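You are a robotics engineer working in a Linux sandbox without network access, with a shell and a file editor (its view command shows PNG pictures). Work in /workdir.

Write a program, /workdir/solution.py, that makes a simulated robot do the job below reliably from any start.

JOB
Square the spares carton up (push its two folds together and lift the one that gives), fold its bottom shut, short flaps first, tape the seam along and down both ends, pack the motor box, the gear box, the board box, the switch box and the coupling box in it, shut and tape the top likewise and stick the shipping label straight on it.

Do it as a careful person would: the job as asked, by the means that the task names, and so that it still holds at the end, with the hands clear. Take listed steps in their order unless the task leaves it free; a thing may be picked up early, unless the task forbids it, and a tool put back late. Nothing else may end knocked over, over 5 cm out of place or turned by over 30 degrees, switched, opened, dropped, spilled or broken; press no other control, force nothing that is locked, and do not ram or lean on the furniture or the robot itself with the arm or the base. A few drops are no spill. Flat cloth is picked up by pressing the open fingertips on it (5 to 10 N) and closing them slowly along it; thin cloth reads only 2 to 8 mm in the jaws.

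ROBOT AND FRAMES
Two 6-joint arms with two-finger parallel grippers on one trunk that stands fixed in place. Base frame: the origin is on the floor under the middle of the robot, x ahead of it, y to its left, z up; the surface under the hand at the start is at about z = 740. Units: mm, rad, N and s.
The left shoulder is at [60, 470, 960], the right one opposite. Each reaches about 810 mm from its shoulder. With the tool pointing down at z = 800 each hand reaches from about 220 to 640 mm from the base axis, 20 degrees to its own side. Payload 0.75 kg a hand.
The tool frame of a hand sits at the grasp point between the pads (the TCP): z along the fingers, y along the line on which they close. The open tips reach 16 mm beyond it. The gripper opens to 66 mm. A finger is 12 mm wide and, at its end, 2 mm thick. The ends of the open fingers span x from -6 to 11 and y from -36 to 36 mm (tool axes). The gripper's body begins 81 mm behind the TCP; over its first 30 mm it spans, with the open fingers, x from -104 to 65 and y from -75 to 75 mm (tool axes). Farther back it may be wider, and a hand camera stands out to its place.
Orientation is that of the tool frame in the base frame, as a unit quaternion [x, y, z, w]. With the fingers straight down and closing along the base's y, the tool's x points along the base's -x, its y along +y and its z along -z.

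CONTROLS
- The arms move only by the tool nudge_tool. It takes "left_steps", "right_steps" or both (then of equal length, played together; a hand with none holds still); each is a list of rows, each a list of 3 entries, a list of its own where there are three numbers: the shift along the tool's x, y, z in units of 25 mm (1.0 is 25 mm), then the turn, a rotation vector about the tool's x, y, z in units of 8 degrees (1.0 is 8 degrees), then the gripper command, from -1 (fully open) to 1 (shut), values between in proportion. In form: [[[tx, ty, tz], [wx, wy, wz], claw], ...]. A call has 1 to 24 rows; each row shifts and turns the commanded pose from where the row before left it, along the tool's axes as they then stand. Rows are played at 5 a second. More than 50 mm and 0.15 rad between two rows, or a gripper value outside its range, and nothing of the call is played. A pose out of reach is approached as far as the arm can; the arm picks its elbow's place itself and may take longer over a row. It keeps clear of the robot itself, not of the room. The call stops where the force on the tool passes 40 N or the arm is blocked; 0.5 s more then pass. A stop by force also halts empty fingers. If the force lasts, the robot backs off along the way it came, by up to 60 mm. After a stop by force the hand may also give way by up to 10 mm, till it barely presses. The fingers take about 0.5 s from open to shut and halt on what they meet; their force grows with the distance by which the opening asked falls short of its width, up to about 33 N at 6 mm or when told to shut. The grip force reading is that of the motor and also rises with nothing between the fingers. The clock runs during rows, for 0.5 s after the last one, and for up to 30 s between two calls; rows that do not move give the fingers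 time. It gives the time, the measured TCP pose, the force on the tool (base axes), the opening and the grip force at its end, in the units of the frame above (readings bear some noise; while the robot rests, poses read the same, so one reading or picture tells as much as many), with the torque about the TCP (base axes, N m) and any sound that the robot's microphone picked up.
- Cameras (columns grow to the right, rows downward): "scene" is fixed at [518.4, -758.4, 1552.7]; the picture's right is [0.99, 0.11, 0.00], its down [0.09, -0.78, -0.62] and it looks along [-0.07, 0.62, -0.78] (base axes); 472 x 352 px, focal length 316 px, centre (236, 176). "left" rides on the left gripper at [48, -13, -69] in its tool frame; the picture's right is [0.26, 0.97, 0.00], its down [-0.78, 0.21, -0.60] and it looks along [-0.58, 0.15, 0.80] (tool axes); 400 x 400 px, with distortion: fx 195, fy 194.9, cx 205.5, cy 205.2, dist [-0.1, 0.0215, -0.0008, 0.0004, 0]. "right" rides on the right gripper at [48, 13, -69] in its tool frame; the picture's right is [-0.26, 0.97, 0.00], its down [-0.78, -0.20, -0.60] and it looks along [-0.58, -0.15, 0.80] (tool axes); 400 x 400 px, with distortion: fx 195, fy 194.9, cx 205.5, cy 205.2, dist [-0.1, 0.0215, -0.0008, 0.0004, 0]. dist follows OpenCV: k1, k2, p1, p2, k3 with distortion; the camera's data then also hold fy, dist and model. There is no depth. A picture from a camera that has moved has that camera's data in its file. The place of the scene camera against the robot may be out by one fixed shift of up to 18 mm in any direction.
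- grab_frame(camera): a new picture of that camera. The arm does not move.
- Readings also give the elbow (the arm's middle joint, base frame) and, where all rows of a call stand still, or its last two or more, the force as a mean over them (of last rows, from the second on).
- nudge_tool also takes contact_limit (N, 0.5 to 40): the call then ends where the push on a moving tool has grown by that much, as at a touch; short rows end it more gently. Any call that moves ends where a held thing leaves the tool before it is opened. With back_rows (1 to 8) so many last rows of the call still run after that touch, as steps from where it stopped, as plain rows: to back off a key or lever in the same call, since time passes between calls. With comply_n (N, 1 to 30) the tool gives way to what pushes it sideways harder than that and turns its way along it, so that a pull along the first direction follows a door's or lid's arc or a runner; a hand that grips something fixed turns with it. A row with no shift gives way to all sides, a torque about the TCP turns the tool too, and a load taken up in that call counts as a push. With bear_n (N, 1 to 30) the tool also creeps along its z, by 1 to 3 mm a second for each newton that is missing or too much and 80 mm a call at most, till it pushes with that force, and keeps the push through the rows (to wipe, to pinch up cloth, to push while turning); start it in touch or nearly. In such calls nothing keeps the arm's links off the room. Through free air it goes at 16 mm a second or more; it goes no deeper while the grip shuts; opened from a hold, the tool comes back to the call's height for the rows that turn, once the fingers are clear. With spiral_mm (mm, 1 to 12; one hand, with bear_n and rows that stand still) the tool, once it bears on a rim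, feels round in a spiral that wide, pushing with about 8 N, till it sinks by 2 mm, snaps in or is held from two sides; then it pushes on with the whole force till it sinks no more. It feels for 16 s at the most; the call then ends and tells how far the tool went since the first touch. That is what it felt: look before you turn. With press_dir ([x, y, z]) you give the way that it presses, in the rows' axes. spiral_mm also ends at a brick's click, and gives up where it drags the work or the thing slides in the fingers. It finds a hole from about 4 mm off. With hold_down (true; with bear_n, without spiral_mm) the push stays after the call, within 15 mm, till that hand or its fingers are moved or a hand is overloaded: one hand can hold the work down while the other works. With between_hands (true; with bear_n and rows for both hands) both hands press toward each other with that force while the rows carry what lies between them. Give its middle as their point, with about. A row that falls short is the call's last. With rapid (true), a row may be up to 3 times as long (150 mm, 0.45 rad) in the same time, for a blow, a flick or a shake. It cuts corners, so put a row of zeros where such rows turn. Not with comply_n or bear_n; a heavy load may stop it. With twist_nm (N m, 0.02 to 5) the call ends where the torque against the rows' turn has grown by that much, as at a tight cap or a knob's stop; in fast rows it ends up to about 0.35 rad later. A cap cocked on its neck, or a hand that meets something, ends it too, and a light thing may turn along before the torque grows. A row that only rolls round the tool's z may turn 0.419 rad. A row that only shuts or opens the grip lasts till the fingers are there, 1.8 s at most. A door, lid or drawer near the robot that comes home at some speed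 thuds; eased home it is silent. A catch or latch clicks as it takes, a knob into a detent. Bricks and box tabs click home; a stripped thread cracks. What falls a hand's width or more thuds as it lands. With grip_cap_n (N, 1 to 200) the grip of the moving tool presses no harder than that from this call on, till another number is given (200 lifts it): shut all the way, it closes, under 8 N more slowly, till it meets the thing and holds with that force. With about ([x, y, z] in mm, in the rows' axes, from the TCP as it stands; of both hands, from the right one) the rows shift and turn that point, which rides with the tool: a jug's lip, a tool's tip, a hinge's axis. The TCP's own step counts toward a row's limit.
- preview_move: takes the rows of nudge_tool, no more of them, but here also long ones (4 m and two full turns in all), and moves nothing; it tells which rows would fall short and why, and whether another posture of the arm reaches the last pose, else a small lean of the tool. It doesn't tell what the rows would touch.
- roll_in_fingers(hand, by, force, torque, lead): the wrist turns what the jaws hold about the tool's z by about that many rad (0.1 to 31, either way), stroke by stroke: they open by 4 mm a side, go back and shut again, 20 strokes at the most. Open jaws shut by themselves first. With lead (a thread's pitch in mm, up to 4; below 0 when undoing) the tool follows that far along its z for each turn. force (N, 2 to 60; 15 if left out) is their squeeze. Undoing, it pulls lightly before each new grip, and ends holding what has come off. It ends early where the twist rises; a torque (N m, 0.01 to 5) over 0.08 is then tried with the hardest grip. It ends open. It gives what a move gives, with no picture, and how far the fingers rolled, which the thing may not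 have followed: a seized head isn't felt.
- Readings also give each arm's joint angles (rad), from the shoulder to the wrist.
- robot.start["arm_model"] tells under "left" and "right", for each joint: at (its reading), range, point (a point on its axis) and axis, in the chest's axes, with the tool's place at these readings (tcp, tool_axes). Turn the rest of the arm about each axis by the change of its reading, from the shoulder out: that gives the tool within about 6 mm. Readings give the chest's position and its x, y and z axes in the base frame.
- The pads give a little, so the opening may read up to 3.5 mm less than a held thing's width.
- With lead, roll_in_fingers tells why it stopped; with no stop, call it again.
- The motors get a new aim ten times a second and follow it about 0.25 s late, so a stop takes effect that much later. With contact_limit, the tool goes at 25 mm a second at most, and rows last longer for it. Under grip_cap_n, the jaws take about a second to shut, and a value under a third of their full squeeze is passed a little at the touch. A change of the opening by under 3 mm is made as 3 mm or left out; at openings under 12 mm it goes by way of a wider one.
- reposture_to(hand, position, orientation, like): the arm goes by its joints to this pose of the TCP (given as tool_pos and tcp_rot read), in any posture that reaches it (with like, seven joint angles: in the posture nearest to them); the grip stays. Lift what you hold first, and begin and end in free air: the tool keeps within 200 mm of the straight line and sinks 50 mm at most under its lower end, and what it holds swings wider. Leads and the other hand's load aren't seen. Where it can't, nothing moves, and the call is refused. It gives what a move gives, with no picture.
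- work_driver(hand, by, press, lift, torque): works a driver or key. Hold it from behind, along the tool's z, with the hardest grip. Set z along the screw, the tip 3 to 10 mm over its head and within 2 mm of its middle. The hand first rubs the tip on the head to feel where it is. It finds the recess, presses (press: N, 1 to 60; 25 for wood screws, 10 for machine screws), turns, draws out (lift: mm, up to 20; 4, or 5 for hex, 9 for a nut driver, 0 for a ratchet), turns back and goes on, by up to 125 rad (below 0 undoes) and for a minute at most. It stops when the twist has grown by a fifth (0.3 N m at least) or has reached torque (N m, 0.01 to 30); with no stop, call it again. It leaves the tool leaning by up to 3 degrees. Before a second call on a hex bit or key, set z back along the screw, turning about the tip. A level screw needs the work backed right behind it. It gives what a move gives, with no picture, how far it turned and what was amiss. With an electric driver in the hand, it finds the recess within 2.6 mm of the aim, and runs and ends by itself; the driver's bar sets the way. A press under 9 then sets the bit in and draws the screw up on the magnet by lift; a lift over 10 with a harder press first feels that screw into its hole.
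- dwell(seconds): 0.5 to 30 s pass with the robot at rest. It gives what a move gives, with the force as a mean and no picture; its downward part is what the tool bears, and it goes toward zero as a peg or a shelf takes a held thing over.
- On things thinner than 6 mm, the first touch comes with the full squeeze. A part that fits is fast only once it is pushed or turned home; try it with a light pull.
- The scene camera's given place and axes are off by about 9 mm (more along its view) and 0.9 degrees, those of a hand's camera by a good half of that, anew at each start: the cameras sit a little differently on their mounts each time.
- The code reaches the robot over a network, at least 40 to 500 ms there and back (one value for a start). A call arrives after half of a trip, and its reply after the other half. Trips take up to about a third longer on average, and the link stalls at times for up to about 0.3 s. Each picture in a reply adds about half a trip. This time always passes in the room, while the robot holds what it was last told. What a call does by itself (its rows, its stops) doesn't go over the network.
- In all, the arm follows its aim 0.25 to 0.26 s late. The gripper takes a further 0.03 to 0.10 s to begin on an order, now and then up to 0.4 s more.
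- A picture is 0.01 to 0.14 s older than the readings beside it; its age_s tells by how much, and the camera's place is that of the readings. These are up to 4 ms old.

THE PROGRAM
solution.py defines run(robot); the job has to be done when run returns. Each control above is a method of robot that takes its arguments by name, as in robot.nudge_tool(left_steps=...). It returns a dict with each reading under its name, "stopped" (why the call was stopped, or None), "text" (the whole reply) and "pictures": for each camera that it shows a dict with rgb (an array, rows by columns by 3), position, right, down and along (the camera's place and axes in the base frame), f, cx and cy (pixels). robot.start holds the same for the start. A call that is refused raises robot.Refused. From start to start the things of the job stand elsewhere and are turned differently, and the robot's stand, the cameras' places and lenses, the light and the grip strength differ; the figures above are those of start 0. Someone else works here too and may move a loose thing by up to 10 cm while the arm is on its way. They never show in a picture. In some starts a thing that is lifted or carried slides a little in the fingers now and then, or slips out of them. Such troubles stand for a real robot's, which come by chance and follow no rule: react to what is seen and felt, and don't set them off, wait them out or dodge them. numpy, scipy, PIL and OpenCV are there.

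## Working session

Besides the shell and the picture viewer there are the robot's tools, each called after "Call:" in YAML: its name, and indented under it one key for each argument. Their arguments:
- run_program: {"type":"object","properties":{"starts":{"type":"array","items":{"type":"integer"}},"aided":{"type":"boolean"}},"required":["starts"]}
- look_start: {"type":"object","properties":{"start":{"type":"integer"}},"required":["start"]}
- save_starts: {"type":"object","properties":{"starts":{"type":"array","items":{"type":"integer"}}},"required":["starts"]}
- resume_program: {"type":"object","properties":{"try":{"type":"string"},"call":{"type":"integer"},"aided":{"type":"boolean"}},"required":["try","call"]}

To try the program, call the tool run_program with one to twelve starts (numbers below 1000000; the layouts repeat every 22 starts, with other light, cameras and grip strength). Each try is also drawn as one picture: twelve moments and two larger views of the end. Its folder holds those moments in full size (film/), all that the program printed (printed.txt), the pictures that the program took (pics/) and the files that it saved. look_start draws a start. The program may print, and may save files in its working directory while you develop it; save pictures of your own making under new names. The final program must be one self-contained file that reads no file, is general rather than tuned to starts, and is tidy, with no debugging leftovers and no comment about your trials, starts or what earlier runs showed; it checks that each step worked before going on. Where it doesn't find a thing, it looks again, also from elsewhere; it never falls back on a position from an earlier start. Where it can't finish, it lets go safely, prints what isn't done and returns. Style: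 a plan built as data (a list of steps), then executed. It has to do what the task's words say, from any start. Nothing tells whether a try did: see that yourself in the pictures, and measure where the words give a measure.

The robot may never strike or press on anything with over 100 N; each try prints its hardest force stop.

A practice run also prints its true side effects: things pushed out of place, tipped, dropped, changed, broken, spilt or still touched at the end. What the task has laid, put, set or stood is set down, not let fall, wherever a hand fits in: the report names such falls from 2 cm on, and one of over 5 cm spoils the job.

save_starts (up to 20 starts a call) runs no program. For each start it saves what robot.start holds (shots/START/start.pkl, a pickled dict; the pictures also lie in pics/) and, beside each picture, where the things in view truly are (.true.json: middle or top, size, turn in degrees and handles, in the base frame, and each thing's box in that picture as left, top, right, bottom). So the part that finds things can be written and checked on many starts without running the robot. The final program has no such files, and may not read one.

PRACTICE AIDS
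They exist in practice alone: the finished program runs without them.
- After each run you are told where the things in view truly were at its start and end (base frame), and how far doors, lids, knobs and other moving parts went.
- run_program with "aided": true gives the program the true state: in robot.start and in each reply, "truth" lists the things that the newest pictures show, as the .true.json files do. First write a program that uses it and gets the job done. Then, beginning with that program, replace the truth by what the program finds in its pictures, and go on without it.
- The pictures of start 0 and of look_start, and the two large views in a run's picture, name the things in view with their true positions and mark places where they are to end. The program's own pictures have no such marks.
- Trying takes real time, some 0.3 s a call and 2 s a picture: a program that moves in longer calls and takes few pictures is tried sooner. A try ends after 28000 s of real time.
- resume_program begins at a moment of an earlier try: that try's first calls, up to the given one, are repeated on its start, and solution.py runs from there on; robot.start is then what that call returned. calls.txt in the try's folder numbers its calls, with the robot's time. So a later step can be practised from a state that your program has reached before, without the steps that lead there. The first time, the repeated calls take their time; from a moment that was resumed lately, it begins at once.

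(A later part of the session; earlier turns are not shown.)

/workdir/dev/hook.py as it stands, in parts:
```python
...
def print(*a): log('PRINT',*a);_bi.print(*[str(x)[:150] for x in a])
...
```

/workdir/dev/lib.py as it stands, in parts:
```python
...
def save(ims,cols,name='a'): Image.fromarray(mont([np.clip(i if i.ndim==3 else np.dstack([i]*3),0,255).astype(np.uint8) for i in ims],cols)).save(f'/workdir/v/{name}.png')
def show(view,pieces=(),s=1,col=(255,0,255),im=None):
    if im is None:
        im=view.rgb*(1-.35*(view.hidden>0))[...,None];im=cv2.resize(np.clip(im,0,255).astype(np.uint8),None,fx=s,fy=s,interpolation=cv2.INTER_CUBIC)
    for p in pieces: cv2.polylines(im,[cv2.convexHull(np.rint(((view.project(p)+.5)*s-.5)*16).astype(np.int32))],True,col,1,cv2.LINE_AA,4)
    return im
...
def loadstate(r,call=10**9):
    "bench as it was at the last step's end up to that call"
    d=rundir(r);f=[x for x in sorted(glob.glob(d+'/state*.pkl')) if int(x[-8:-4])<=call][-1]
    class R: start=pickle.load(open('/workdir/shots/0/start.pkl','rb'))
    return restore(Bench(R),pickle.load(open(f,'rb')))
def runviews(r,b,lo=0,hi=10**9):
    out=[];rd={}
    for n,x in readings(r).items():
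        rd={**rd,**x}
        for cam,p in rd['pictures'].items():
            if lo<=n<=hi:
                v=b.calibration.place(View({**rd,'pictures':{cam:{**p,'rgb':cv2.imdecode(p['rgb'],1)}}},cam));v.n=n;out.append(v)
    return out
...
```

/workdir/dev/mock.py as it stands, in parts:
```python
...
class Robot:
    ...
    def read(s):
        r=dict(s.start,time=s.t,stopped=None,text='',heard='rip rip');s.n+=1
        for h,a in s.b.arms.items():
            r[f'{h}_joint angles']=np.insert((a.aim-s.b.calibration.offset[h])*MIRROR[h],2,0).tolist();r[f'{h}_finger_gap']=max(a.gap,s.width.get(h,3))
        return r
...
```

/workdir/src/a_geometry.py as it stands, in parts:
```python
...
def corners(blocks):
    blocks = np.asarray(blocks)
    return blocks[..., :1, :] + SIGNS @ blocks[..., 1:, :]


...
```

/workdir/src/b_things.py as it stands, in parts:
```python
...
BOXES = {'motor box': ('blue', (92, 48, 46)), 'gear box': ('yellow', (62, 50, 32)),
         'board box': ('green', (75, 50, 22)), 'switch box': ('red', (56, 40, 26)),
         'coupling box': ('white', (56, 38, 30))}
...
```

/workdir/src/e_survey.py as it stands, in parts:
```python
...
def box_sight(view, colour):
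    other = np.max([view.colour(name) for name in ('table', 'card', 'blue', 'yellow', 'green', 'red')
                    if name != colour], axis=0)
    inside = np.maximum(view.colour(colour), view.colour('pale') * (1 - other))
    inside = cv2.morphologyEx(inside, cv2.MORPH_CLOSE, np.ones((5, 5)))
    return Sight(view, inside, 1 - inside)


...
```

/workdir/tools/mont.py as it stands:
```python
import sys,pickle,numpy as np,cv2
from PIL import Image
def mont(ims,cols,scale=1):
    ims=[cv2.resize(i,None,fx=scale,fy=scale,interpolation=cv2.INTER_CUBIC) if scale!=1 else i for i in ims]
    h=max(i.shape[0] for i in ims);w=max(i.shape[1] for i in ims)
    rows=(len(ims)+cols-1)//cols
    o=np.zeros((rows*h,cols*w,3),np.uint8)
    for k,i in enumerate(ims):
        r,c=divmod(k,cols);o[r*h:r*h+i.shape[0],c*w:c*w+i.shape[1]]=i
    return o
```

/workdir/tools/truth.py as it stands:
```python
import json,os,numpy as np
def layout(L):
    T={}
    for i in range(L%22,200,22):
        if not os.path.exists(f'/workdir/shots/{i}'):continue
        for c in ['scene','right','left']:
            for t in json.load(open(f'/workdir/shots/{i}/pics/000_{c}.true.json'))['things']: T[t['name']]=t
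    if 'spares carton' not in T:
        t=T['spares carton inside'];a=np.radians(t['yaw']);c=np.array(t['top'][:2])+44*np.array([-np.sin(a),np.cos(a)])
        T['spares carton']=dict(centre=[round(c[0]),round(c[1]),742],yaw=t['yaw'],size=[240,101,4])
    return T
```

```bash
cd /workdir; cat src/e_survey.py; cat src/m_flip.py; cat src/n_packing.py
```

```text
# ------------------------------------------------------------------ survey

CELL = 5.0
GRID = np.stack(np.meshgrid(np.arange(150, 900, CELL), np.arange(-1200, 700, CELL),
                            indexing='ij'), axis=-1)


def top_view(views, colour, height):
    """Map of how much a colour is seen at each GRID cell, at a height over the table."""
    total, weight = np.zeros(GRID.shape[:2]), np.full(GRID.shape[:2], 0.02)
    for view in views:
        rays = vec(*GRID[0, 0], TABLE + height) - view.pose[0]
        lens = np.array([[view.focal, 0, view.middle[0]], [0, view.focal, view.middle[1]],
                         [0, 0, 1]])
        warp = lens @ view.pose[1].T @ np.column_stack([(0, CELL, 0), (CELL, 0, 0), rays])
        shown, seen = (cv2.warpPerspective(image.astype(np.float32), warp, GRID.shape[1::-1],
                                           flags=cv2.INTER_LINEAR | cv2.WARP_INVERSE_MAP)
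                       for image in (view.hidden == 0, view.colour(colour)))
        x, y = GRID[:, :1, 0] - view.pose[0][0], GRID[:1, :, 1] - view.pose[0][1]
        distance = np.sqrt(x * x + y * y + rays[2] ** 2)
        ahead = view.pose[1][0, 2] * x + view.pose[1][1, 2] * y + view.pose[1][2, 2] * rays[2] > 0
        trust = np.maximum(-rays[2] / distance - 0.25, 0) * 500 / distance * (shown > 0.99) * ahead
        total += trust * seen
        weight += trust
    return total / weight


def smooth(chart, width):
    return cv2.GaussianBlur(chart, (0, 0), width / CELL / 3)


def peak(chart):
    index = np.unravel_index(chart.argmax(), chart.shape)
    return GRID[index], chart[index]


def cells_near(blocks, distance):
    """Mask of the cells within a distance of the blocks' footprints."""
    mask = np.ones(GRID.shape[:2], np.uint8)
    for points in corners(blocks):
        cells = np.rint((points[:, :2] - GRID[0, 0]) / CELL).astype(np.int32)
        cv2.fillConvexPoly(mask, cv2.convexHull(cells[:, ::-1].copy()), 0)
    return cv2.distanceTransform(mask, cv2.DIST_L2, 5) * CELL <= distance


def cell_value(chart, points):
    index = (np.asarray(points)[..., :2] - GRID[0, 0]) / CELL
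    return map_coordinates(chart, np.moveaxis(np.atleast_2d(index), -1, 0), float, 1)


def largest_patch(mask):
    _, labels, stats, _ = cv2.connectedComponentsWithStats(mask.astype(np.uint8))
    return labels == 1 + stats[1:, cv2.CC_STAT_AREA].argmax() if mask.any() else mask


def table_depth(bare):
    """How far each cell lies inside the table's edge (below 0: outside it)."""
    patch = cv2.morphologyEx((bare > 0.55).astype(np.uint8), cv2.MORPH_OPEN, np.ones((8, 8)))
    if patch.sum() * CELL ** 2 < 1e5:
        raise Failed('the table is not in view')
    top = np.zeros(patch.shape, np.uint8)
    cv2.fillConvexPoly(top, cv2.convexHull(cv2.findNonZero(patch)), 1)
    return (cv2.distanceTransform(top, cv2.DIST_L2, 5)
            - cv2.distanceTransform(1 - top, cv2.DIST_L2, 5)) * CELL


def best_views(views, point, count):
    """The views that show a point unhidden, from nearest and from most steeply above."""
    def merit(view):
        ray = view.pose[0] - point
        around = view.project(point + 35 * np.array([heading(a) for a in range(0, 360, 45)]))
        shown = (view.sample(view.hidden, around, 1) == 0).mean()
        return shown ** 3 * view.focal * ray[2] / (ray @ ray)
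    return [view for view in sorted(views, key=merit, reverse=True)[:count] if merit(view) > 0.03]


def find_flat_carton(views):
    within_reach = (GRID[..., 0] < 720) & (GRID[..., 1] > -850)
    patch = largest_patch((top_view(views, 'card', 10) > 0.5) & within_reach)
    if patch.sum() * CELL ** 2 < 2e4:
        raise Failed('no flat carton in view')
    guess = np.r_[GRID[patch].mean(0) + (0, WIDTH / 2), 90]
    match = locate(flat_carton, guess, (45, 45, 18), [Sight.of(view, 'card') for view in views])
    if not match.good(0.4, 40):
        raise Failed('the flat carton does not show clearly')
    return match.values


def find_gun(views, allowed):
    """The lying tape gun's x, y and yaw, or None."""
    red = top_view(views, 'red', 50) * allowed
    ring = smooth(top_view(views, 'tape', 50), 130)
    hub, strength = peak(smooth(red, 60) * ring)
    views = best_views(views, vec(*hub, TABLE + 50), 2)
    if strength < 0.03 or not views:
        return None
    yaw = max(range(0, 360, 5), key=lambda a: cell_value(
        red, [hub - heading(a + 10)[:2] * r for r in range(80, 190, 10)]).sum())
    guess = np.r_[hub - (yawed(yaw) @ ROLL)[:2], yaw]
    return locate_in_any(lambda v: gun_red_parts(gun_lying(*v)), guess, (10, 10, 6),
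                         [Sight.of(view, 'red') for view in views], 0.5, 30)


def find_label(views, allowed):
    """The label's x, y and yaw on its feeder, or None."""
    dark = top_view(views, 'dark', 65) * allowed
    centre, strength = peak(smooth(top_view(views, 'white', FEEDER_SIZE[2]) * allowed, 70)
                            * smooth(dark, 150))
    views = best_views(views, vec(*centre, TABLE + FEEDER_SIZE[2]), 2)
    if strength < 0.03 or not views:
        return None
    return locate_in_any(lambda v: [corners(label_block(*v))], np.r_[centre, 0], (12, 12, 20),
                         [Sight.of(view, 'white') for view in views], 0.5, 22)


def find_leaflet(views, bare, depth):
    """A block round the leaflet that stands at the back of the table, in a list."""
    white = (smooth(top_view(views, 'white', 0), 90) > 0.3) & (bare < 0.15)
    white &= (GRID[..., 0] > 550) & (depth > 100).any(0)
    patch = largest_patch(cv2.morphologyEx(white.astype(np.uint8), cv2.MORPH_OPEN, np.ones((9, 9))))
    if patch.sum() * CELL ** 2 < 1.5e4:
        return []
    centre, size, angle = cv2.minAreaRect(GRID[patch].astype(np.float32))
    return [box_block(size + (270,), *centre, angle)]


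def box_sight(view, colour):
    other = np.max([view.colour(name) for name in ('table', 'card', 'blue', 'yellow', 'green', 'red')
                    if name != colour], axis=0)
    inside = np.maximum(view.colour(colour), view.colour('pale') * (1 - other))
    inside = cv2.morphologyEx(inside, cv2.MORPH_CLOSE, np.ones((5, 5)))
    return Sight(view, inside, 1 - inside)


def find_box(name, views, allowed, sizes):
    """The block of a box that lies with one of the sizes, the likeliest first; or None."""
    colour, height = BOXES[name][0], sizes[0][2]
    chart = top_view(views, colour, height * 0.8)
    chart = smooth(chart * allowed, 40) - 0.7 * smooth(chart, 150)
    chart *= ramp(smooth(top_view(views, 'table', height / 2), 25), 0.7, 0.1)
    chart *= ramp(smooth(top_view(views, 'table', 0), 200), 0, 0.35)
    for _ in range(5):
        centre, strength = peak(chart)
        near = best_views(views, vec(*centre, TABLE + height), 2)
        if strength < 0.12 or not near:
            return None
        sights, found = [box_sight(view, colour) for view in near], []
        for size in sizes:
            match = locate(lambda v: [corners(box_block(size, *v))], np.r_[centre, 0, TABLE],
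                           (9, 9, 60, 2), sights)
            if abs(match.values[3] - TABLE) < 14 and (match.good(0.55, 18) or match.good(0.4, 55)):
                merit = match.agreeing / match.total - abs(match.values[3] - TABLE) / 60
                found.append((merit + 0.15 * (size is sizes[0]), box_block(size, *match.values[:3])))
        if found:
            return max(found, key=lambda f: f[0])[1]
        chart[np.linalg.norm(GRID - centre, axis=2) < 45] = 0
    return None


# -------------------------------------------- steps: turning the carton over

TURNING_AXIS, TURNING_HEIGHT, SQUEEZE = -78.0, 180.0, 11.0


def turning_ways(carton, site, slant=24, first_dip=8):
    """Each hand's waypoints to squeeze the carton by its short walls and roll it onto the site.

    The left hand's two fingertips turn it; the right hand's shut ones are the pivot.
    """
    start = carton.at(0, 0, TURNING_AXIS)
    end = vec(*site[:2], TABLE - TURNING_AXIS)

    def grips(share, rise, clear, force):
        middle = start + (end - start) * share
        middle[2] += rise * (TABLE + TURNING_HEIGHT - middle[2])
        yaw = carton.yaw + (site[2] - carton.yaw) * share
        left, front, _ = yawed(yaw).T
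        jaws = spin(left * -np.radians(15 + 180 * share)) @ front
        dip = (first_dip + (8 - first_dip) * share) * cos(180 * share)
        turner = axes_zy(-left * cos(dip) - cross(left, jaws) * sin(dip), jaws)
        pivot = axes_zx(heading(yaw - slant, 8), -UP)
        reach = left * (LENGTH / 2 + BOARD + clear)
        return (pushing(touching(middle + reach, left, turner, 60), -left * force),
                pushing(touching(middle - reach, -left, pivot, SHUT), left * force))

    stages = [grips(0, 0, 30, 0), grips(0, 0, 5, 0), grips(0, 0, 0, SQUEEZE)]
    stages += [grips(share, 1, 0, SQUEEZE) for share in np.linspace(0, 1, 13)]
    stages += [grips(1, -0.04, 0, SQUEEZE), grips(1, 0, 5, 0), grips(1, 0, 30, 0)]
    return dict(zip(HANDS, map(list, zip(*stages))))


def turn_carton_over(bench):
    for hand in HANDS:
        bench.rest(hand)
    see_standing(bench)

    def ease(hand, **style):
        way = turning_ways(bench.carton, bench.site, **style)[hand]
        return min(8, bench.ease(hand, way, (), ('arm', 'carton', 'table')))

    style = (max((24, 32, 40), key=lambda slant: ease('right', slant=slant)),
             max((8, 14, 20), key=lambda dip: ease('left', first_dip=dip)))
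    for hand, way in turning_ways(bench.carton, bench.site, *style).items():
        bench.enter(hand, way)
        bench.settle(hand)
    if see_standing(bench, ()) > 20:
        raise Failed('the carton has been moved')
    ways = turning_ways(bench.carton, bench.site, *style)

    def go(stages, stride):
        bench.together({hand: way[stages] for hand, way in ways.items()}, stride, 0.08)

    go(np.s_[:2], 10)
    go(np.s_[2:3], 5)
    if max(norm(bench.lag(hand)) for hand in HANDS) > 16:
        raise Failed('the hands do not meet the carton as they should')
    go(np.s_[3:4], 7)
    go(np.s_[4:-3], 12)
    go(np.s_[-3:-2], 7)
    go(np.s_[-2:], 6)
    bench.put_carton(Carton.standing(*bench.site, shut_below=True))
    for hand in HANDS:
        bench.rest(hand)
    see_standing(bench)


# ----------------------------------------------------------- steps: packing

STACK_PLACES, PACKING_HEIGHT = (48.0, -48.0), 215.0


def lower_stack(bench, name):
    """The stack to put a box on, so that both stay as low as can be when all are in."""
    waiting = [name] + [other for other in BOXES if other in bench.things and other != name]
    heights = vec(*(size_of(bench.things[other][0])[2] for other in waiting))
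    return min(itertools.product((0, 1), repeat=len(waiting)), key=lambda stacks: round(max(
        bench.stacks[stack] + heights[np.equal(stacks, stack)].sum() for stack in (0, 1))))[0]


def stack_places(carton, size, stack, height):
    """A box on a stack of that height, turned in each of four ways."""
    return [box_block(size, *carton.at(STACK_PLACES[stack], 0, 0)[:2], carton.yaw + more,
                      TABLE + 2 * BOARD + height) for more in (0, 180, 90, 270)]


def enter_carton(bench, hand, name, carry):
    """Line the hand up with the opening, which is barely wider, and go in between the flaps."""
    before = bench.carton
    see_standing(bench, (), views=[bench.look(hand, 2)])
    turned = bench.carton.axes @ before.axes.T
    carry.place = np.vstack([bench.carton.centre + turned @ (carry.place[0] - before.centre),
                             carry.place[1:] @ turned.T])
    above, down = onto(carry.place, carry.grip, SHUT, carry.rise)
    rim = bench.carton.at(0, 0, FLAP)[2] - down[0][2]
    bench.move(hand, [above, shifted(down, UP * (rim - 48))], 18)
    bench.settle(hand)
    bench.move(hand, [shifted(down, UP * (rim - 94))], 7)
    if bench.lag(hand)[2] > 8:
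        bench.move(hand, [above], 18)
        raise Failed('the hand caught on a flap')


def pack_box(bench, name):
    stack, size = lower_stack(bench, name), size_of(bench.things[name][0])
    places = stack_places(bench.carton, size, stack, bench.stacks[stack])
    carry = plan_carry(bench, 'right', name, places, GRIP_STYLES,
                       PACKING_HEIGHT - bench.stacks[stack], 3, ('table', 'carton'))
    if not carry:
        drag_box(bench, name, ['right'])
        raise Failed(f'the {name} had to be dragged into reach first')
    try:
        carry_box(bench, 'right', name, carry, (bring_box, enter_carton, set_box_down))
    except Failed:
        offset = (bench.things[name][0][0] - bench.carton.centre) @ bench.carton.axes
        if abs(offset[0]) > LENGTH / 2 or abs(offset[1]) > WIDTH / 2:
            raise
        print(f'the {name} slipped into the carton')
    bench.stacks[stack] += size[2]
    del bench.things[name]
```

```bash
cd /workdir; cat src/i_boxes.py; cat dev/lib.py
```

```text
# ------------------------------------------------------------ steps: boxes

# The widest side to grip and the cants to try, from the safest kind of grip to the riskiest.
GRIP_STYLES = ((53, (0,)), (53, (10, -10)), (58, (0,)), (63, (0,)))


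def loosened(width):
    """The opening that lets a box go; a change by under 3 mm from it to OPEN would be left out."""
    return OPEN if width > 53 else min(width + 13, OPEN - 4)


def size_of(box):
    return 2 * np.linalg.norm(box[1:], axis=1)


def frame_of(box):
    return box[0], box[1:].T * 2 / size_of(box)


def moved(box, shift):
    return np.vstack([box[0] + shift, box[1:]])


def box_grips(size, widest):
    """Tool poses in a box's frame, with the width they grip: upright ones first."""
    leans = (0, 12, -12, 24, -24, 34, -34, 44, -44, 54, -54)
    for lean, side, sign in itertools.product(leans, (1, 0), (1, -1)):
        if size[side] < widest:
            jaws = np.eye(3)[side] * sign
            axes = axes_zy(cross(UP, jaws) * sin(lean) - UP * cos(lean), jaws)
            height = max(size[2] - 20, 5.5 + TIP * cos(lean) + 6 * abs(sin(lean)))
            yield (UP * (height - size[2] / 2), axes), size[side]


def onto(box, grip, gap, rise, cant=0.0):
    """Waypoints from above a box down to a grip on it; cant tips the jaws' line."""
    position, level = compose(frame_of(box), grip)
    axes = spin(cross(level[:, 1], UP) * np.radians(cant)) @ level
    position = position + UP * abs(cant) * 0.35 - level[:, 1] * (level[:, 1] @ axes[:, 2]) * TIP
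    return [(position + UP * rise, axes, gap), (position, axes, gap)]


def grip_ease(bench, hand, name, way):
    return bench.ease(hand, way, bench.ground(), ('arm', name), UPRIGHT)


@dataclass
class Carry:
    """How a box is to be gripped, and where it is to be set down from how high."""
    grip: tuple
    width: float
    cant: float
    place: np.ndarray
    rise: float


def plan_carry(bench, hand, name, places, styles=GRIP_STYLES, rise=60.0, leeway=6.0,
               touched=('table',)):
    """The easiest grip with which the box can go to the first of the places, or None."""
    box, without = bench.things[name][0], ('arm', name)
    for widest, cants in styles:
        grips = [(grip, width, cant) for grip, width in box_grips(size_of(box), widest)
                 for cant in cants
                 if grip_ease(bench, hand, name, onto(box, grip, OPEN, 70, cant)) > 4]
        for (grip, width, cant), place in itertools.product(grips, places):
            above, down = onto(place, grip, loosened(width), rise)
            sway = cross(down[1][:, 1], UP) * 9
            way = [above, down, shifted(down, sway), shifted(down, -sway)]
            if bench.ease(hand, way, touched, without, UPRIGHT) > leeway:
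                return Carry(grip, width, cant, place, rise)
    return None


def search_box(bench, name):
    """Look for a box that is not where it was, from ever more places."""
    last, views, (a, b, c) = bench.things[name][0][0], [], BOXES[name][1]
    ways_up = [(a, b, c), (a, c, b), (b, c, a)]
    for offset in (0, -170, 170, -400, 400, -650):
        target = vec(np.clip(last[0], 380, 560), np.clip(last[1] + offset, -950, 350), TABLE)
        views += [bench.peek(target), bench.look('scene')]
        if any(bench.see_box(name, views, reach, ways_up) for reach in (130, 900)):
            return
    raise Failed(f'the {name} is not to be seen')


def line_up(bench, hand, name, carry, leeway):
    """Look at the box from just above it; gives the waypoints down to it if it has stayed."""
    box = bench.things[name][0]
    if not bench.see_box(name, [bench.look(hand)], 60, [size_of(box)]):
        search_box(bench, name)
        raise Failed(f'the {name} was not where it had been')
    seen = bench.things[name][0]
    seen[1:3] *= np.sign(seen[1] @ box[1])
    way = onto(seen, carry.grip, OPEN, 62, carry.cant)
    if np.abs(corners(seen) - corners(box)).max() > leeway or grip_ease(bench, hand, name, way) < 1:
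        raise Failed(f'the {name} has been moved')
    return way


def take_box(bench, hand, name, carry):
    """Line the hand up with the box, make sure that it lies still, grip it and lift it."""
    arm, way = bench.arms[hand], onto(bench.things[name][0], carry.grip, OPEN, 70, carry.cant)
    bench.make_way(hand, way)
    bench.enter(hand, way, UPRIGHT)
    bench.move(hand, line_up(bench, hand, name, carry, 22)[:1], 9)
    down = line_up(bench, hand, name, carry, 7)[1]
    bench.move(hand, [shifted(down, UP * 42)], 9)
    bench.settle(hand)
    bench.move(hand, [down], 8)
    if norm(bench.lag(hand)) > 8:
        raise Failed(f'the fingers did not get round the {name}')
    bench.grip(hand, SHUT)
    if abs(bench.gap(hand) + 1 - carry.width) > 4.5:
        raise Failed(f'the fingers did not close on the {name}')
    size = size_of(bench.things[name][0])
    middle, axes = invert(carry.grip)
    ends = np.linspace(-1, 1, 3)[:, None] * axes[:, 0] * (size[0] - size[1]) / 2
    arm.hold(np.insert(middle + ends, 3, np.hypot(*size[1:]) / 2 + 2, axis=1))
    bench.shift(hand, UP * 75, 15)


def check_held(bench, hand, name, carry):
    if abs(bench.gap(hand) + 1 - carry.width) > 5:
        raise Slipped(f'the {name} is gone from the fingers')


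def bring_box(bench, hand, name, carry):
    way = onto(carry.place, carry.grip, SHUT, carry.rise)
    bench.make_way(hand, way)
    bench.enter(hand, way, UPRIGHT)
    bench.settle(hand)
    check_held(bench, hand, name, carry)


def set_box_down(bench, hand, name, carry):
    above, down = onto(carry.place, carry.grip, SHUT, carry.rise)
    bench.move(hand, [shifted(down, UP * 16)], 16)
    check_held(bench, hand, name, carry)
    bench.move(hand, [shifted(down, UP * -2.5)], 5)
    bench.grip(hand, loosened(carry.width))
    bench.arms[hand].hold(NOTHING)
    bench.shift(hand, UP * 30, 10)
    bench.shift(hand, UP * (carry.rise - 28), 25)


def carry_box(bench, hand, name, carry, stages=(bring_box, set_box_down)):
    """Take a box through the stages. If it falls, find it again; if a stage fails, put it back."""
    take_box(bench, hand, name, carry)
    origin, bench.things[name] = bench.things[name][0], []
    try:
        for stage in stages:
            stage(bench, hand, name, carry)
        bench.things[name] = [carry.place]
    except Slipped:
        bench.things[name] = [box_block(size_of(origin), *bench.pose(hand)[0][:2], 0)]
        back_off(bench)
        search_box(bench, name)
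        raise
    except Failed:
        try:
            if len(bench.arms[hand].held):
                bench.shift(hand, UP * max(0, carry.place[0, 2] + carry.rise - bench.pose(hand)[0][2]))
                for stage in (bring_box, set_box_down):
                    stage(bench, hand, name, replace(carry, place=origin, rise=70.0))
        finally:
            bench.things[name] = [origin]
        raise


def drag_tracks(bench, name, hands):
    """Tracks for a box, each as its gain, a half edge, a shift and whether it pushes the carton."""
    box, obstacles = bench.things[name][0], bench.loose([name, *bench.ground()]) + [PLATFORM]

    def worth(place):
        within_reach = any(grip_ease(bench, hand, name, onto(place, grip, OPEN, 70)) > 8
                           for hand in hands for grip, _ in box_grips(size_of(place), OPEN - 3))
        return (200 * within_reach + min(room_between([place], obstacles), 50)
                - min(norm(place[0] - SHOULDER[hand]) for hand in hands) / 2)

    least, at_first = min(room_between([box], obstacles), 10) - 5, worth(box)
    for edge, skew, length in itertools.product([*box[1:3], *-box[1:3]], (0, 20, -20),
                                                (60, 100, 140)):
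        shift = yawed(skew) @ unit(edge) * length
        track = [moved(box, shift * share) for share in (0.2, 0.4, 0.6, 0.8, 1)]
        if room_between(track, obstacles) > least and cell_value(bench.depth, track[-1][0])[0] > 55:
            push = np.mean([room_between([place], bench.things['carton']) < 12 for place in track])
            gain = worth(track[-1]) - at_first - abs(skew) / 4 - length * (0.2 + 2 * push)
            yield gain, edge, shift, push > 0


def hooking_ways(hand, box, edge, shift, beyond):
    """Ways for the shut fingers to reach over a box, or onto it, and to drag it along."""
    start = box[0] + box[3] - UP * 12 - edge - unit(edge) * beyond
    end = start + shift + unit(edge) * max(beyond - 8, 0)
    for lean, aside, roll in itertools.product((0, 25, 38, 48), (0, 30, -30), (0, 180, 90, 270)):
        toward = bearing(start - SHOULDER[hand]) + aside
        axes = axes_zy(heading(toward, 90 - lean), heading(toward + 90)) @ yawed(roll)
        yield [(point - axes[:, 2] * TIP, axes, SHUT)
               for point in (start + UP * 60, start, end, end - unit(edge) * 10 + UP * 60)]


def plan_drag(bench, name, hands):
    """The hand, its way, the box's shift and whether it pushes the carton, for the best drag."""
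    drags = [(gain + beyond * 2, edge, shift, pushes, beyond)
             for gain, edge, shift, pushes in drag_tracks(bench, name, hands) if gain > 0
             for beyond in (22, 12, -18)]
    for _, edge, shift, pushes, beyond in sorted(drags, key=lambda drag: -drag[0]):
        for hand in hands:
            for way in hooking_ways(hand, bench.things[name][0], edge, shift, beyond):
                if bench.ease(hand, way, [name, *bench.ground()], flips=UPRIGHT) > 4:
                    return hand, way, shift, pushes
    raise Failed(f'the {name} is out of reach')


def drag_box(bench, name, hands):
    """Drag a box that no grip reaches to a handier place; it may have to push the flat carton."""
    search_box(bench, name)
    hand, way, shift, pushes = plan_drag(bench, name, hands)
    bench.make_way(hand, way)
    bench.enter(hand, way, UPRIGHT)
    bench.settle(hand)
    bench.move(hand, way[1:], 8)
    bench.things[name] = [moved(bench.things[name][0], shift)]
    search_box(bench, name)
    if pushes:
        see_lying(bench, doubt=(25, 25, 10, 2))


def free_spots(bench, name, room):
    """Bare cells, 15 mm apart, where a box has room and leaves room to take the tape gun."""
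    radius = norm(size_of(bench.things[name][0])[:2]) / 2
    free = (bench.depth > radius + 5) & (smooth(bench.clear.astype(np.float32), 60) > 0.9)
    free &= ~cells_near(bench.loose([name]), room) & ~cells_near(bench.things['gun'], radius + 36)
    free &= ~cells_near(bench.things['gun'][:1], radius + 54)
    return GRID[::3, ::3][free[::3, ::3]]


def parking_border(bench):
    return max(bench.gun[1] - 40, -615)


def parking_places(bench, name):
    """Lists of places out of the way, nearest to the right arm first; the roomiest list first."""
    size, shoulder = size_of(bench.things[name][0]), SHOULDER['right'][:2]
    for room, border in (62, bench.gun[1] - 40), (62, parking_border(bench)), (48, parking_border(bench)):
        spots = [spot for spot in free_spots(bench, name, room) if spot[1] < border - 5]
        spots.sort(key=lambda spot: norm(spot - shoulder))
        yield [box_block(size, *spot, bearing(spot - shoulder) + more)
               for spot in spots[:40] for more in (0, 180, 90, 270)]


def relay_places(bench, name):
    """A list of places between the arms, from which the right hand can take the box on."""
    box = bench.things[name][0]
    spots = [spot for spot in free_spots(bench, name, 68) if norm(spot - box[0, :2]) > 40]
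    spots.sort(key=lambda spot: norm(spot - (300, 0)))
    yield [box_block(size_of(box), *spot, bearing(spot - SHOULDER['right'][:2]) + more)
           for spot in spots[:30] for more in (0, 180)]


def parked(bench, name):
    return bench.things[name][0][0, 1] < parking_border(bench)


def plan_parking(bench, names):
    """A hand, one of the boxes and how to carry it on its way to be parked; or None."""
    for style, hand, name in itertools.product(GRIP_STYLES, HANDS[::-1], names):
        for places in (parking_places if hand == 'right' else relay_places)(bench, name):
            carry = plan_carry(bench, hand, name, places, [style])
            if carry:
                return hand, name, carry
    return None


def park_boxes(bench):
    """Move the boxes beyond the tape gun, by way of the left hand or a drag if need be."""
    for _ in range(3 * len(BOXES)):
        names = sorted((name for name in BOXES if not parked(bench, name)),
                       key=lambda name: norm(bench.things[name][0][0] - SHOULDER['right']))
        if not names:
            return
        plan = plan_parking(bench, names)
        if not plan:
            drag_box(bench, names[0], HANDS[::-1])
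            continue
        carry_box(bench, *plan)
        if plan[0] == 'left':
            bench.rest('left')
    raise Failed('the boxes do not get parked')
"loads src/*.py into one namespace for offline tests"
import glob,sys,json,os,pickle,time
sys.path[:0]=['/workdir/tools']
for _f in sorted(glob.glob('/workdir/src/*.py')): exec(compile(open(_f).read(),_f,'exec'),globals())
from PIL import Image
from mont import mont
np.set_printoptions(precision=1,suppress=True,linewidth=200)
def loadpic(path):
    path=path.replace('.png','').replace('.json','');d=json.load(open(path+'.json'));d['rgb']=np.array(Image.open(path+'.png').convert('RGB'));return d
def oldview(path,cam):
    p=loadpic(path);return View({**p['read'],'pictures':{cam:p}},cam)
def save(ims,cols,name='a'): Image.fromarray(mont([np.clip(i if i.ndim==3 else np.dstack([i]*3),0,255).astype(np.uint8) for i in ims],cols)).save(f'/workdir/v/{name}.png')
def show(view,pieces=(),s=1,col=(255,0,255),im=None):
    if im is None:
        im=view.rgb*(1-.35*(view.hidden>0))[...,None];im=cv2.resize(np.clip(im,0,255).astype(np.uint8),None,fx=s,fy=s,interpolation=cv2.INTER_CUBIC)
    for p in pieces: cv2.polylines(im,[cv2.convexHull(np.rint(((view.project(p)+.5)*s-.5)*16).astype(np.int32))],True,col,1,cv2.LINE_AA,4)
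    return im
def chart(b,extra=(),s=2):
    "top view of a bench: robot at the bottom"
    im=np.dstack([b.clear*60,(b.depth>0)*70+b.clear*60,b.clear*90]).astype(np.uint8);im=cv2.resize(im,None,fx=s,fy=s,interpolation=cv2.INTER_NEAREST)
    px=lambda c:((c[:,:2]-GRID[0,0])/CELL*s)[:,::-1].astype(np.int32)
    for B,col in((b.loose(),(255,255,0)),(list(extra),(255,0,255))):
        for c in (corners(B) if B else []): cv2.polylines(im,[cv2.convexHull(px(c))],True,col,1)
    for h in HANDS: cv2.circle(im,tuple(map(int,px(SHOULDER[h][None])[0])),int(585/CELL*s),(255,255,255),1)
    return im[::-1,::-1][:,40*s:]
def rundir(r): return sorted(glob.glob(f'/workdir/runs/{r}*'))[-1] if not os.path.isdir(f'/workdir/runs/{r}') else f'/workdir/runs/{r}'
def restore(b,state):
    st=dict(state);b.truth=st.pop('truth',None)
    b.calibration.__dict__.update(st.pop('calibration'))
    for h,a in st.pop('arms').items(): b.arms[h].__dict__.update(a)
    c=st.pop('carton');b.carton=c and Carton(**c);b.__dict__.update(st);return b
def loadstate(r,call=10**9):
    "bench as it was at the last step's end up to that call"
    d=rundir(r);f=[x for x in sorted(glob.glob(d+'/state*.pkl')) if int(x[-8:-4])<=call][-1]
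    class R: start=pickle.load(open('/workdir/shots/0/start.pkl','rb'))
    return restore(Bench(R),pickle.load(open(f,'rb')))
def runviews(r,b,lo=0,hi=10**9):
    out=[];rd={}
    for n,x in readings(r).items():
        rd={**rd,**x}
        for cam,p in rd['pictures'].items():
            if lo<=n<=hi:
                v=b.calibration.place(View({**rd,'pictures':{cam:{**p,'rgb':cv2.imdecode(p['rgb'],1)}}},cam));v.n=n;out.append(v)
    return out
def readings(r):
    f=rundir(r)+'/readings.pkl';return pickle.load(open(f,'rb')) if os.path.exists(f) else {}
```

```bash
cd /workdir; cat src/c_vision.py; cat src/h_prepare.py; cat dev/stock.py
```

```text
# ------------------------------------------------------------------ vision

class View:
    """A picture freed of lens distortion, with its camera's pose and its colour measures."""

    def __init__(self, reply, camera, shrink=1):
        picture, self.camera = reply['pictures'][camera], camera
        self.joints = {hand: joints(reply, hand) for hand in HANDS}
        self.gaps = {hand: reply[f'{hand}_finger_gap'] for hand in HANDS}
        rgb = picture['rgb'].astype(np.float32)
        self.focal, self.middle = picture['f'], vec(picture['cx'], picture['cy']) - 0.5
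        self.hidden = np.zeros(rgb.shape[:2], np.uint8)
        if picture.get('dist') is not None:
            lens = np.array([[self.focal, 0, self.middle[0]], [0, picture['fy'], self.middle[1]],
                             [0, 0, 1]])
            half = 240 // shrink
            self.focal, self.middle = self.focal / shrink, vec(half, half)
            ideal = np.array([[self.focal, 0, half], [0, self.focal, half], [0, 0, 1.0]])
            maps = cv2.initUndistortRectifyMap(lens, vec(*picture['dist']), None, ideal,
                                               (2 * half, 2 * half), cv2.CV_32FC1)
            rgb = cv2.remap(cv2.blur(rgb, (2 * shrink - 1,) * 2), *maps, cv2.INTER_LINEAR)
            self.hidden = cv2.remap(self.hidden, *maps, cv2.INTER_LINEAR, borderValue=255)
        axes = np.column_stack([picture['right'], picture['down'], picture['along']])
        self.pose = vec(*picture['position']), Rotation.from_matrix(axes).as_matrix()
        self.rgb, self.border, self.colours = rgb, self.hidden.copy(), {}
        red, green, blue = np.moveaxis(cv2.GaussianBlur(rgb, (0, 0), 0.6) + 6, 2, 0)
        self.red, self.blue, self.light = np.log(red / green), np.log(blue / green), green

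    def project(self, points):
        local = (points - self.pose[0]) @ self.pose[1]
        pixels = self.middle + self.focal * local[..., :2] / np.maximum(local[..., 2:], 1)
        return np.clip(pixels, -5000, 5000)

    def sample(self, image, pixels, outside=0.0):
        return map_coordinates(image, [pixels[..., 1], pixels[..., 0]], float, 1, cval=outside)

    def stencil(self, pieces):
        """The window that convex pieces, given by their corners, show in, and their mask in it."""
        pixels = self.project(np.vstack(pieces))
        size = self.hidden.shape[::-1]
        low = np.clip(pixels.min(0), 0, np.subtract(size, 1)).astype(int)
        high = np.clip(pixels.max(0) + 2, low + 1, size).astype(int)
        mask = np.zeros((high - low)[::-1], np.uint8)
        pixels, first = np.rint((pixels - low) * 16).astype(np.int32), 0
        for piece in pieces:
            cv2.fillConvexPoly(mask, cv2.convexHull(pixels[first:first + len(piece)]), 1, shift=4)
            first += len(piece)
        return np.s_[low[1]:high[1], low[0]:high[0]], mask

    def draw(self, pieces):
        picture = np.zeros_like(self.hidden)
        window, mask = self.stencil(pieces)
        picture[window] = mask
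        return picture

    def hide_balls(self, balls, margin):
        eye, (right, _, along) = self.pose[0], self.pose[1].T
        circle, rims = np.array([heading(a) for a in range(0, 360, 20)]), []
        for offset, radius in zip(balls[:, :3] - eye, balls[:, 3] + margin):
            if offset @ along > radius:
                apparent = radius / np.sqrt(1 - radius ** 2 / (offset @ offset))
                rims.append(eye + offset + apparent * circle @ axes_zx(offset, right).T)
        if rims:
            self.hide_pieces(rims, 1)

    def hide_pieces(self, pieces, margin):
        self.hidden |= 255 * cv2.dilate(self.draw(pieces), np.ones((2 * margin + 1,) * 2))

    def without(self, blocks):
        """A copy of the view in which the blocks are hidden, and so what lies behind them."""
        other = copy.copy(self)
        other.hidden = self.hidden.copy()
        other.hide_pieces(list(corners(blocks)), 0)
        return other

    def colour(self, name):
        """How much each pixel has the named colour, from 0 to 1."""
        if name not in self.colours:
            self.colours[name] = self.measure(name)
        return self.colours[name]

    def measure(self, name):
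        red, blue = self.red, self.blue
        if name == 'brown':
            return ramp(red - blue, 0.14, 0.3) * ramp(red, -0.02, 0.08) * ramp(blue, -0.04, -0.14)
        if name == 'card':
            return self.colour('brown') * ramp(red - blue, 1.0, 0.85)
        if name == 'tape':
            return ramp(red - blue, 0.75, 0.9) * ramp(red, 0.2, 0.3) * ramp(blue, -0.3, -0.4)
        if name == 'yellow':
            return ramp(blue, -0.15, -0.3) * ramp(red, -0.12, -0.04) * ramp(red + blue / 3, 0.07, 0)
        if name == 'red':
            return ramp(red, 0.16, 0.32) * ramp(red + 2 * blue, -0.05, 0.1)
        teal = (red < -0.18) & (np.abs(blue - 0.02) < 0.14) & (self.hidden == 0)
        tint, level = (np.median(blue[teal]), np.median(self.light[teal])) if teal.any() else (0, 150)
        if name == 'table':
            return ramp(red, -0.08, -0.17) * ramp(np.abs(blue - tint), 0.15, 0.08)
        if name == 'clutter':
            return 1 - self.colour('table')
        if name == 'blue':
            return ramp(blue - tint, 0.08, 0.17) * ramp(blue - red, 0.2, 0.35)
        if name == 'green':
            return ramp(blue - tint, -0.07, -0.15) * ramp(red, -0.1, -0.2)
        if name == 'dark':
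            return ramp(self.light / level, 0.75, 0.55) * ramp(np.hypot(red, blue), 0.35, 0.25)
        plain = ramp(np.hypot(red, blue), 0.22, 0.12)
        if name == 'pale':
            return plain * ramp(self.light / level, 0.4, 0.55)
        return plain * ramp(self.light / level, 0.85, 1.1)


@dataclass
class Sight:
    """A view with the evidence, pixel by pixel, for a thing and for its surroundings."""
    view: View
    inside: np.ndarray
    outside: np.ndarray

    @classmethod
    def of(cls, view, colour):
        inside = view.colour(colour)
        return cls(view, inside, 1 - inside)

    def __post_init__(self):
        self.evidence = ((self.inside - self.outside) * (self.view.hidden == 0)).astype(np.float32)

    def cover(self, pieces):
        """Pixels of the thing that the pieces cover, less those of its surroundings."""
        window, mask = self.view.stencil(pieces)
        return float((self.evidence[window] * mask).sum())

    def outline(self, pieces):
        """Points on the silhouette, as weights of the pieces' corners, and their normals."""
        view, first, weights, normals = self.view, 0, [], []
        pixels = view.project(np.vstack(pieces))
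        for piece in pieces:
            flat = pixels[first:first + len(piece)].astype(np.float32)
            hull = cv2.convexHull(flat, returnPoints=False)[:, 0] + first
            first += len(piece)
            for i, j in zip(hull, np.roll(hull, -1)):
                edge = pixels[j] - pixels[i]
                count = int(min(norm(edge) / 3 + 0.5, 150))
                if count:
                    rows = np.zeros((count, len(pixels)))
                    rows[:, j] = (np.arange(count) + 0.5) / count
                    rows[:, i] = 1 - rows[:, j]
                    weights.append(rows)
                    normals.append(np.tile(unit([edge[1], -edge[0]]), (count, 1)))
        if not weights:
            return np.zeros((0, len(pixels))), np.zeros((0, 2))
        weights, normals = np.vstack(weights), np.vstack(normals)
        points = weights @ pixels
        free = view.sample(view.draw(pieces), points + 2 * normals, 1) < 0.1
        for step in (-3, 3):
            free &= view.sample(view.hidden, points + step * normals, 1) == 0
        return weights[free], normals[free]

    def trace(self, pieces, reach):
        """Outline points with the picture's edge within reach pixels, and the count of all."""
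        view = self.view
        weights, normals = self.outline(pieces)
        points = weights @ view.project(np.vstack(pieces))
        steps = np.arange(-reach - 3, reach + 3.1, 0.5)
        lines = points[:, None] + steps[:, None] * normals[:, None]
        seen = view.sample(view.hidden, lines, 1) == 0
        inside, outside = (uniform_filter1d(view.sample(image, lines) * seen, 5)
                           for image in (self.inside, self.outside))
        merit = np.minimum(inside[:, 2:-10], outside[:, 10:-2])
        merit = np.minimum(merit, 0.8) + 0.2 * (inside[:, 4:-8] + outside[:, 8:-4])
        best = (merit - 0.3 * np.abs(steps[6:-6]) / reach).argmax(1)
        found = merit[np.arange(len(best)), best] > 0.7
        points = (points + steps[6 + best][:, None] * normals)[found]
        weights, normals, total = weights[found], normals[found], len(found)
        lines = points[:, None] + np.arange(-3, 3.1, 0.5)[:, None] * normals[:, None]
        colours = np.stack([view.sample(view.rgb[..., c], lines) for c in range(3)], -1)
        colours -= 0.85 * colours.mean(-1, keepdims=True)
        inner, outer = colours[:, :2].mean(1), colours[:, -2:].mean(1)
        contrast = (inner - outer) / (((inner - outer) ** 2).sum(1, keepdims=True) + 1)
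        share = np.einsum('nsc,nc->ns', colours[:, 2:-2] - outer[:, None], contrast)
        offsets = np.clip(share, 0, 1).sum(1) * 0.5 - 2.25
        return weights, normals, (points * normals).sum(1) + offsets, total


@dataclass
class Match:
    """Fitted values, with their information matrix and the outline points that agree."""
    values: np.ndarray
    information: np.ndarray
    agreeing: int
    total: int

    def good(self, share, count):
        return self.agreeing >= max(count, share * self.total)


def search(shape, guess, spread, sights, rounds=12, crowd=48):
    """Values near guess at which shape(values) covers most of the thing and least else."""
    random = np.random.default_rng(0)
    mean, scatter = np.zeros(len(guess)), np.eye(len(guess))
    for _ in range(rounds):
        tries = random.multivariate_normal(mean, scatter, crowd)
        shapes = [shape(guess + z * spread) for z in tries]
        merit = [sum(sight.cover(pieces) for sight in sights) - 2 * z @ z
                 for pieces, z in zip(shapes, tries)]
        best = tries[np.argsort(merit)[-crowd // 6:]]
        scatter = 0.3 * scatter + 0.7 * (best - mean).T @ (best - mean) / len(best)
        mean = best.mean(0)
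    return guess + mean * spread


def fit(shape, guess, spread, sights, reaches=(8, 4, 3, 2)):
    """Move the silhouette of shape(values) onto the edges in the pictures."""
    guess, spread = vec(*guess), vec(*spread)
    z = np.zeros(len(guess))
    for reach in reaches:
        traces = [sight.trace(shape(guess + z * spread), reach) for sight in sights]

        def errors(at):
            points = np.vstack(shape(guess + at * spread))
            return np.concatenate([(weights @ sight.view.project(points) * normals).sum(1) - aims
                                   for sight, (weights, normals, aims, _) in zip(sights, traces)])

        for scale in (reach, reach / 2, reach / 4, reach / 5):
            error = errors(z)
            slope = np.column_stack([(errors(z + dz) - error) * 1e3
                                     for dz in np.eye(len(z)) / 1e3])
            trusted = slope.T / (1 + (error / scale) ** 2)
            z = z - np.linalg.solve(trusted @ slope + np.eye(len(z)), trusted @ error + z)
    return Match(guess + z * spread, trusted @ slope / np.outer(spread, spread),
                 int((np.abs(errors(z)) < 1.2).sum()), sum(trace[3] for trace in traces))


def locate(shape, guess, spread, sights):
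    rough = search(shape, vec(*guess), vec(*spread), sights)
    return fit(shape, rough, spread, sights)


def locate_in_any(shape, guess, spread, sights, share, count):
    """Values that fit all the sights or, where these disagree, one of them; else None."""
    for some in [sights] + [[sight] for sight in sights]:
        match = locate(shape, guess, spread, some)
        if match.good(share + 0.1 * (some is not sights), count):
            return match.values
    return None


# ------------------------------------------------------ steps: preparation

def varied_postures(bench, hand, target, count):
    """Postures that all show the target to the hand's camera, yet differ in every joint."""
    toward, choices = bearing(SHOULDER[hand] - target), []
    for attempt in range(3000):
        if len(choices) > 80:
            break
        yaw, dip, distance, roll = bench.random.uniform((-75, 35, 290, -2.2),
                                                        (75, 80, 480 + attempt / 10, 2.2))
        point = looking(hand, target + heading(toward + yaw, -dip) * distance, target, roll)
        path, slack = bench.path_through(hand, [point], [bench.random.random() < 0.4])
        if slack > 30 and bench.room(hand, path, OPEN).min() > 35:
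            choices.append(path[0])
    if not choices:
        raise Failed(f'the {hand} camera cannot get near the carton')
    chosen = [bench.arms[hand].aim]
    for _ in range(count):
        def merit(q):
            differences = np.abs(np.array(chosen) - q) * vec(2, 1, 1, 1, 1.5, 0.8)
            novelty = np.linalg.norm(differences[1:], axis=1).min(initial=1.8)
            return novelty - 0.5 * np.abs(q - chosen[-1]).max()
        chosen.append(max(choices, key=merit))
    return chosen[1:]


def calibrate(bench):
    """Learn the errors of the joints and cameras from several views of the flat carton."""
    for hand in HANDS:
        bench.rest(hand)
    try:
        flat = find_flat_carton([bench.look('scene')])
    except Failed:
        flat = find_flat_carton([bench.peek(vec(450, -330, TABLE), 350), bench.look('scene')])
        bench.rest('right')
    bench.put_carton(Carton.lying(*flat, FLAT_OPENING))
    views = []
    for hand in HANDS:
        for q in varied_postures(bench, hand, bench.carton.centre, 5):
            bench.travel(hand, q, OPEN)
            views.append(bench.look(hand))
        bench.rest(hand)
    views.append(bench.look('scene'))
    if norm((find_flat_carton(views[-1:]) - flat) * (1, 1, 3)) > 8:
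        raise Failed('the carton was moved meanwhile')
    calibration = copy.copy(bench.calibration)
    flat = calibration.solve(views, flat)
    for hand, arm in bench.arms.items():
        arm.aim = arm.aim + calibration.offset[hand] - bench.calibration.offset[hand]
    bench.calibration = calibration
    bench.put_carton(Carton.lying(*flat, FLAT_OPENING))


def survey(bench):
    """Find the table's edges, the tape gun, the label and the boxes."""
    y, views = bench.carton.centre[1], [bench.look('scene')]
    targets = {'right': [(450, y - 560), (520, y - 250), (520, y + 120)],
               'left': [(560, y + 250), (480, 170)]}
    for spread in (0, 90):
        for hand, places in targets.items():
            for place in places:
                target = vec(*(place + bench.random.uniform(-spread, spread, 2)), TABLE)
                views.append(bench.peek(target, hand=hand))
            bench.rest(hand)
        missing = take_stock(bench, views)
        if not missing:
            del bench.things['unseen']
            return
    raise Failed('not found: ' + ', '.join(missing))


def take_stock(bench, views):
    """Enter what the views show into the bench; gives the names of what they do not show."""
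    for name in ('gun', 'feeder', *BOXES):
        bench.things.pop(name, None)
    bare = top_view(views, 'table', 0)
    bench.depth = table_depth(bare)
    bench.things['leaflet'] = find_leaflet(views, bare, bench.depth)
    gun = find_gun(views, bench.depth > 0)
    if gun is not None:
        bench.put_gun(gun)
        bench.gun_home = gun
    label = find_label(views, (bench.depth > 10) & ~cells_near(bench.loose(), 0))
    if label is not None:
        bench.put_label(label)
    for name, (_, size) in BOXES.items():
        bench.see_box(name, views, 0, [size])
    clutter = smooth(top_view(views, 'clutter', 0), 30) > 0.5
    bench.clear = (bench.depth > 0) & (~clutter | cells_near(bench.loose(), 45))
    return [name for name in ('gun', 'feeder', *BOXES) if name not in bench.things]
"regression test of take_stock on recorded surveys"
exec(open('/workdir/dev/lib.py').read())
import re
from truth import layout
def test(r):
    L=open(rundir(r)+'/log.txt').read();marks=[int(x) for x in re.findall(r'MARK (\d+)',L)]
    if len(marks)<2: return
    b=loadstate(r,marks[0]);
    if b.carton is None: return
    views=runviews(r,b,marks[0]+1,marks[1])[:int(os.environ.get("N",5))]
    try: missing=take_stock(b,views)
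    except Failed as e: missing=str(e)
    T=layout(int(r.split('start')[1]));out=[]
    for n in BOXES:
        if n in b.things and n in T:
            e=norm(b.things[n][0][0][:2]-T[n]['centre'][:2])
            if e>22: out.append(f'{n} {e:.0f}')
    print(r,len(views),missing,out,flush=True)
for r in sys.argv[1:]: test(r)
```

```bash
cd /workdir; ls runs | tail -14; grep -n "trouble\|==" runs/110_start50*/log.txt | tail -22 | cut -c1-200
```

```text
109_start41
109_start44
110_start42
110_start43
110_start45
110_start47
110_start48
110_start49
110_start50
110_start51
110_start52
110_start53
110_start54
110_start55
173:== square the carton and stand it up () call 268 t423
197:== spread the long flaps () call 295 t503
211:== fold the bottom shut () call 308 t524
231:== fold the bottom shut () call 329 t568
239:== fold the bottom shut () call 334 t577
256:== fold the bottom shut () call 349 t601
267:== take the tape gun () call 358 t616
275:== tape the bottom () call 366 t629
290:== tape the bottom () call 378 t650
329:== tape the bottom () call 412 t700
348:== put the tape gun back () call 425 t721
359:== check the tape on the bottom () call 438 t746
365:== choose a site for packing (True,) call 448 t764
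368:== turn the carton over () call 448 t764
387:== spread the long flaps () call 472 t827
401:== pack the motor box ('motor box',) call 485 t851
403:PRINT trouble in "pack the motor box": the motor box has been moved
404:PRINT trouble in "pack the motor box": the motor box has been moved
405:PRINT trouble in "pack the motor box": the motor box has been moved
412:PRINT trouble in "pack the motor box": the fingers did not close on the motor box
416:PRINT trouble in "pack the motor box": the motor box was not where it had been
418:PRINT trouble in "pack the motor box": the motor box was not where it had been
```

```bash
cd /workdir; cat > /tmp/t1.py <<'E'
exec(open('/workdir/dev/lib.py').read())
r='110_start50'
b=loadstate(r,485)
vs=runviews(r,b,486,520)
print([(v.n,v.camera) for v in vs])
for n in BOXES: print(n,b.things[n][0][0],b.truth[n]['centre'] if n in b.truth else None)
ims=[]
for v in [v for v in vs if v.camera=='right'][:3]:
    ims.append(show(v,corners([b.things[n][0] for n in BOXES])))
    ims.append(box_sight(v,'blue').inside*255)
save(ims,2)
E
python /tmp/t1.py
```

```text
[(487, 'right'), (489, 'right'), (493, 'right'), (496, 'right'), (499, 'right'), (501, 'right'), (510, 'right'), (512, 'right'), (514, 'right'), (515, 'scene'), (518, 'right'), (520, 'right')]
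motor box [ 345. -915.  763.] [345.0, -916.0, 763.0]
gear box [ 405. -840.  756.] [402.0, -844.0, 756.0]
board box [ 480. -900.  751.] [477.0, -902.0, 751.0]
switch box [ 510. -810.  753.] [506.0, -813.0, 753.0]
coupling box [ 300. -840.  755.] [297.0, -846.0, 755.0]
```

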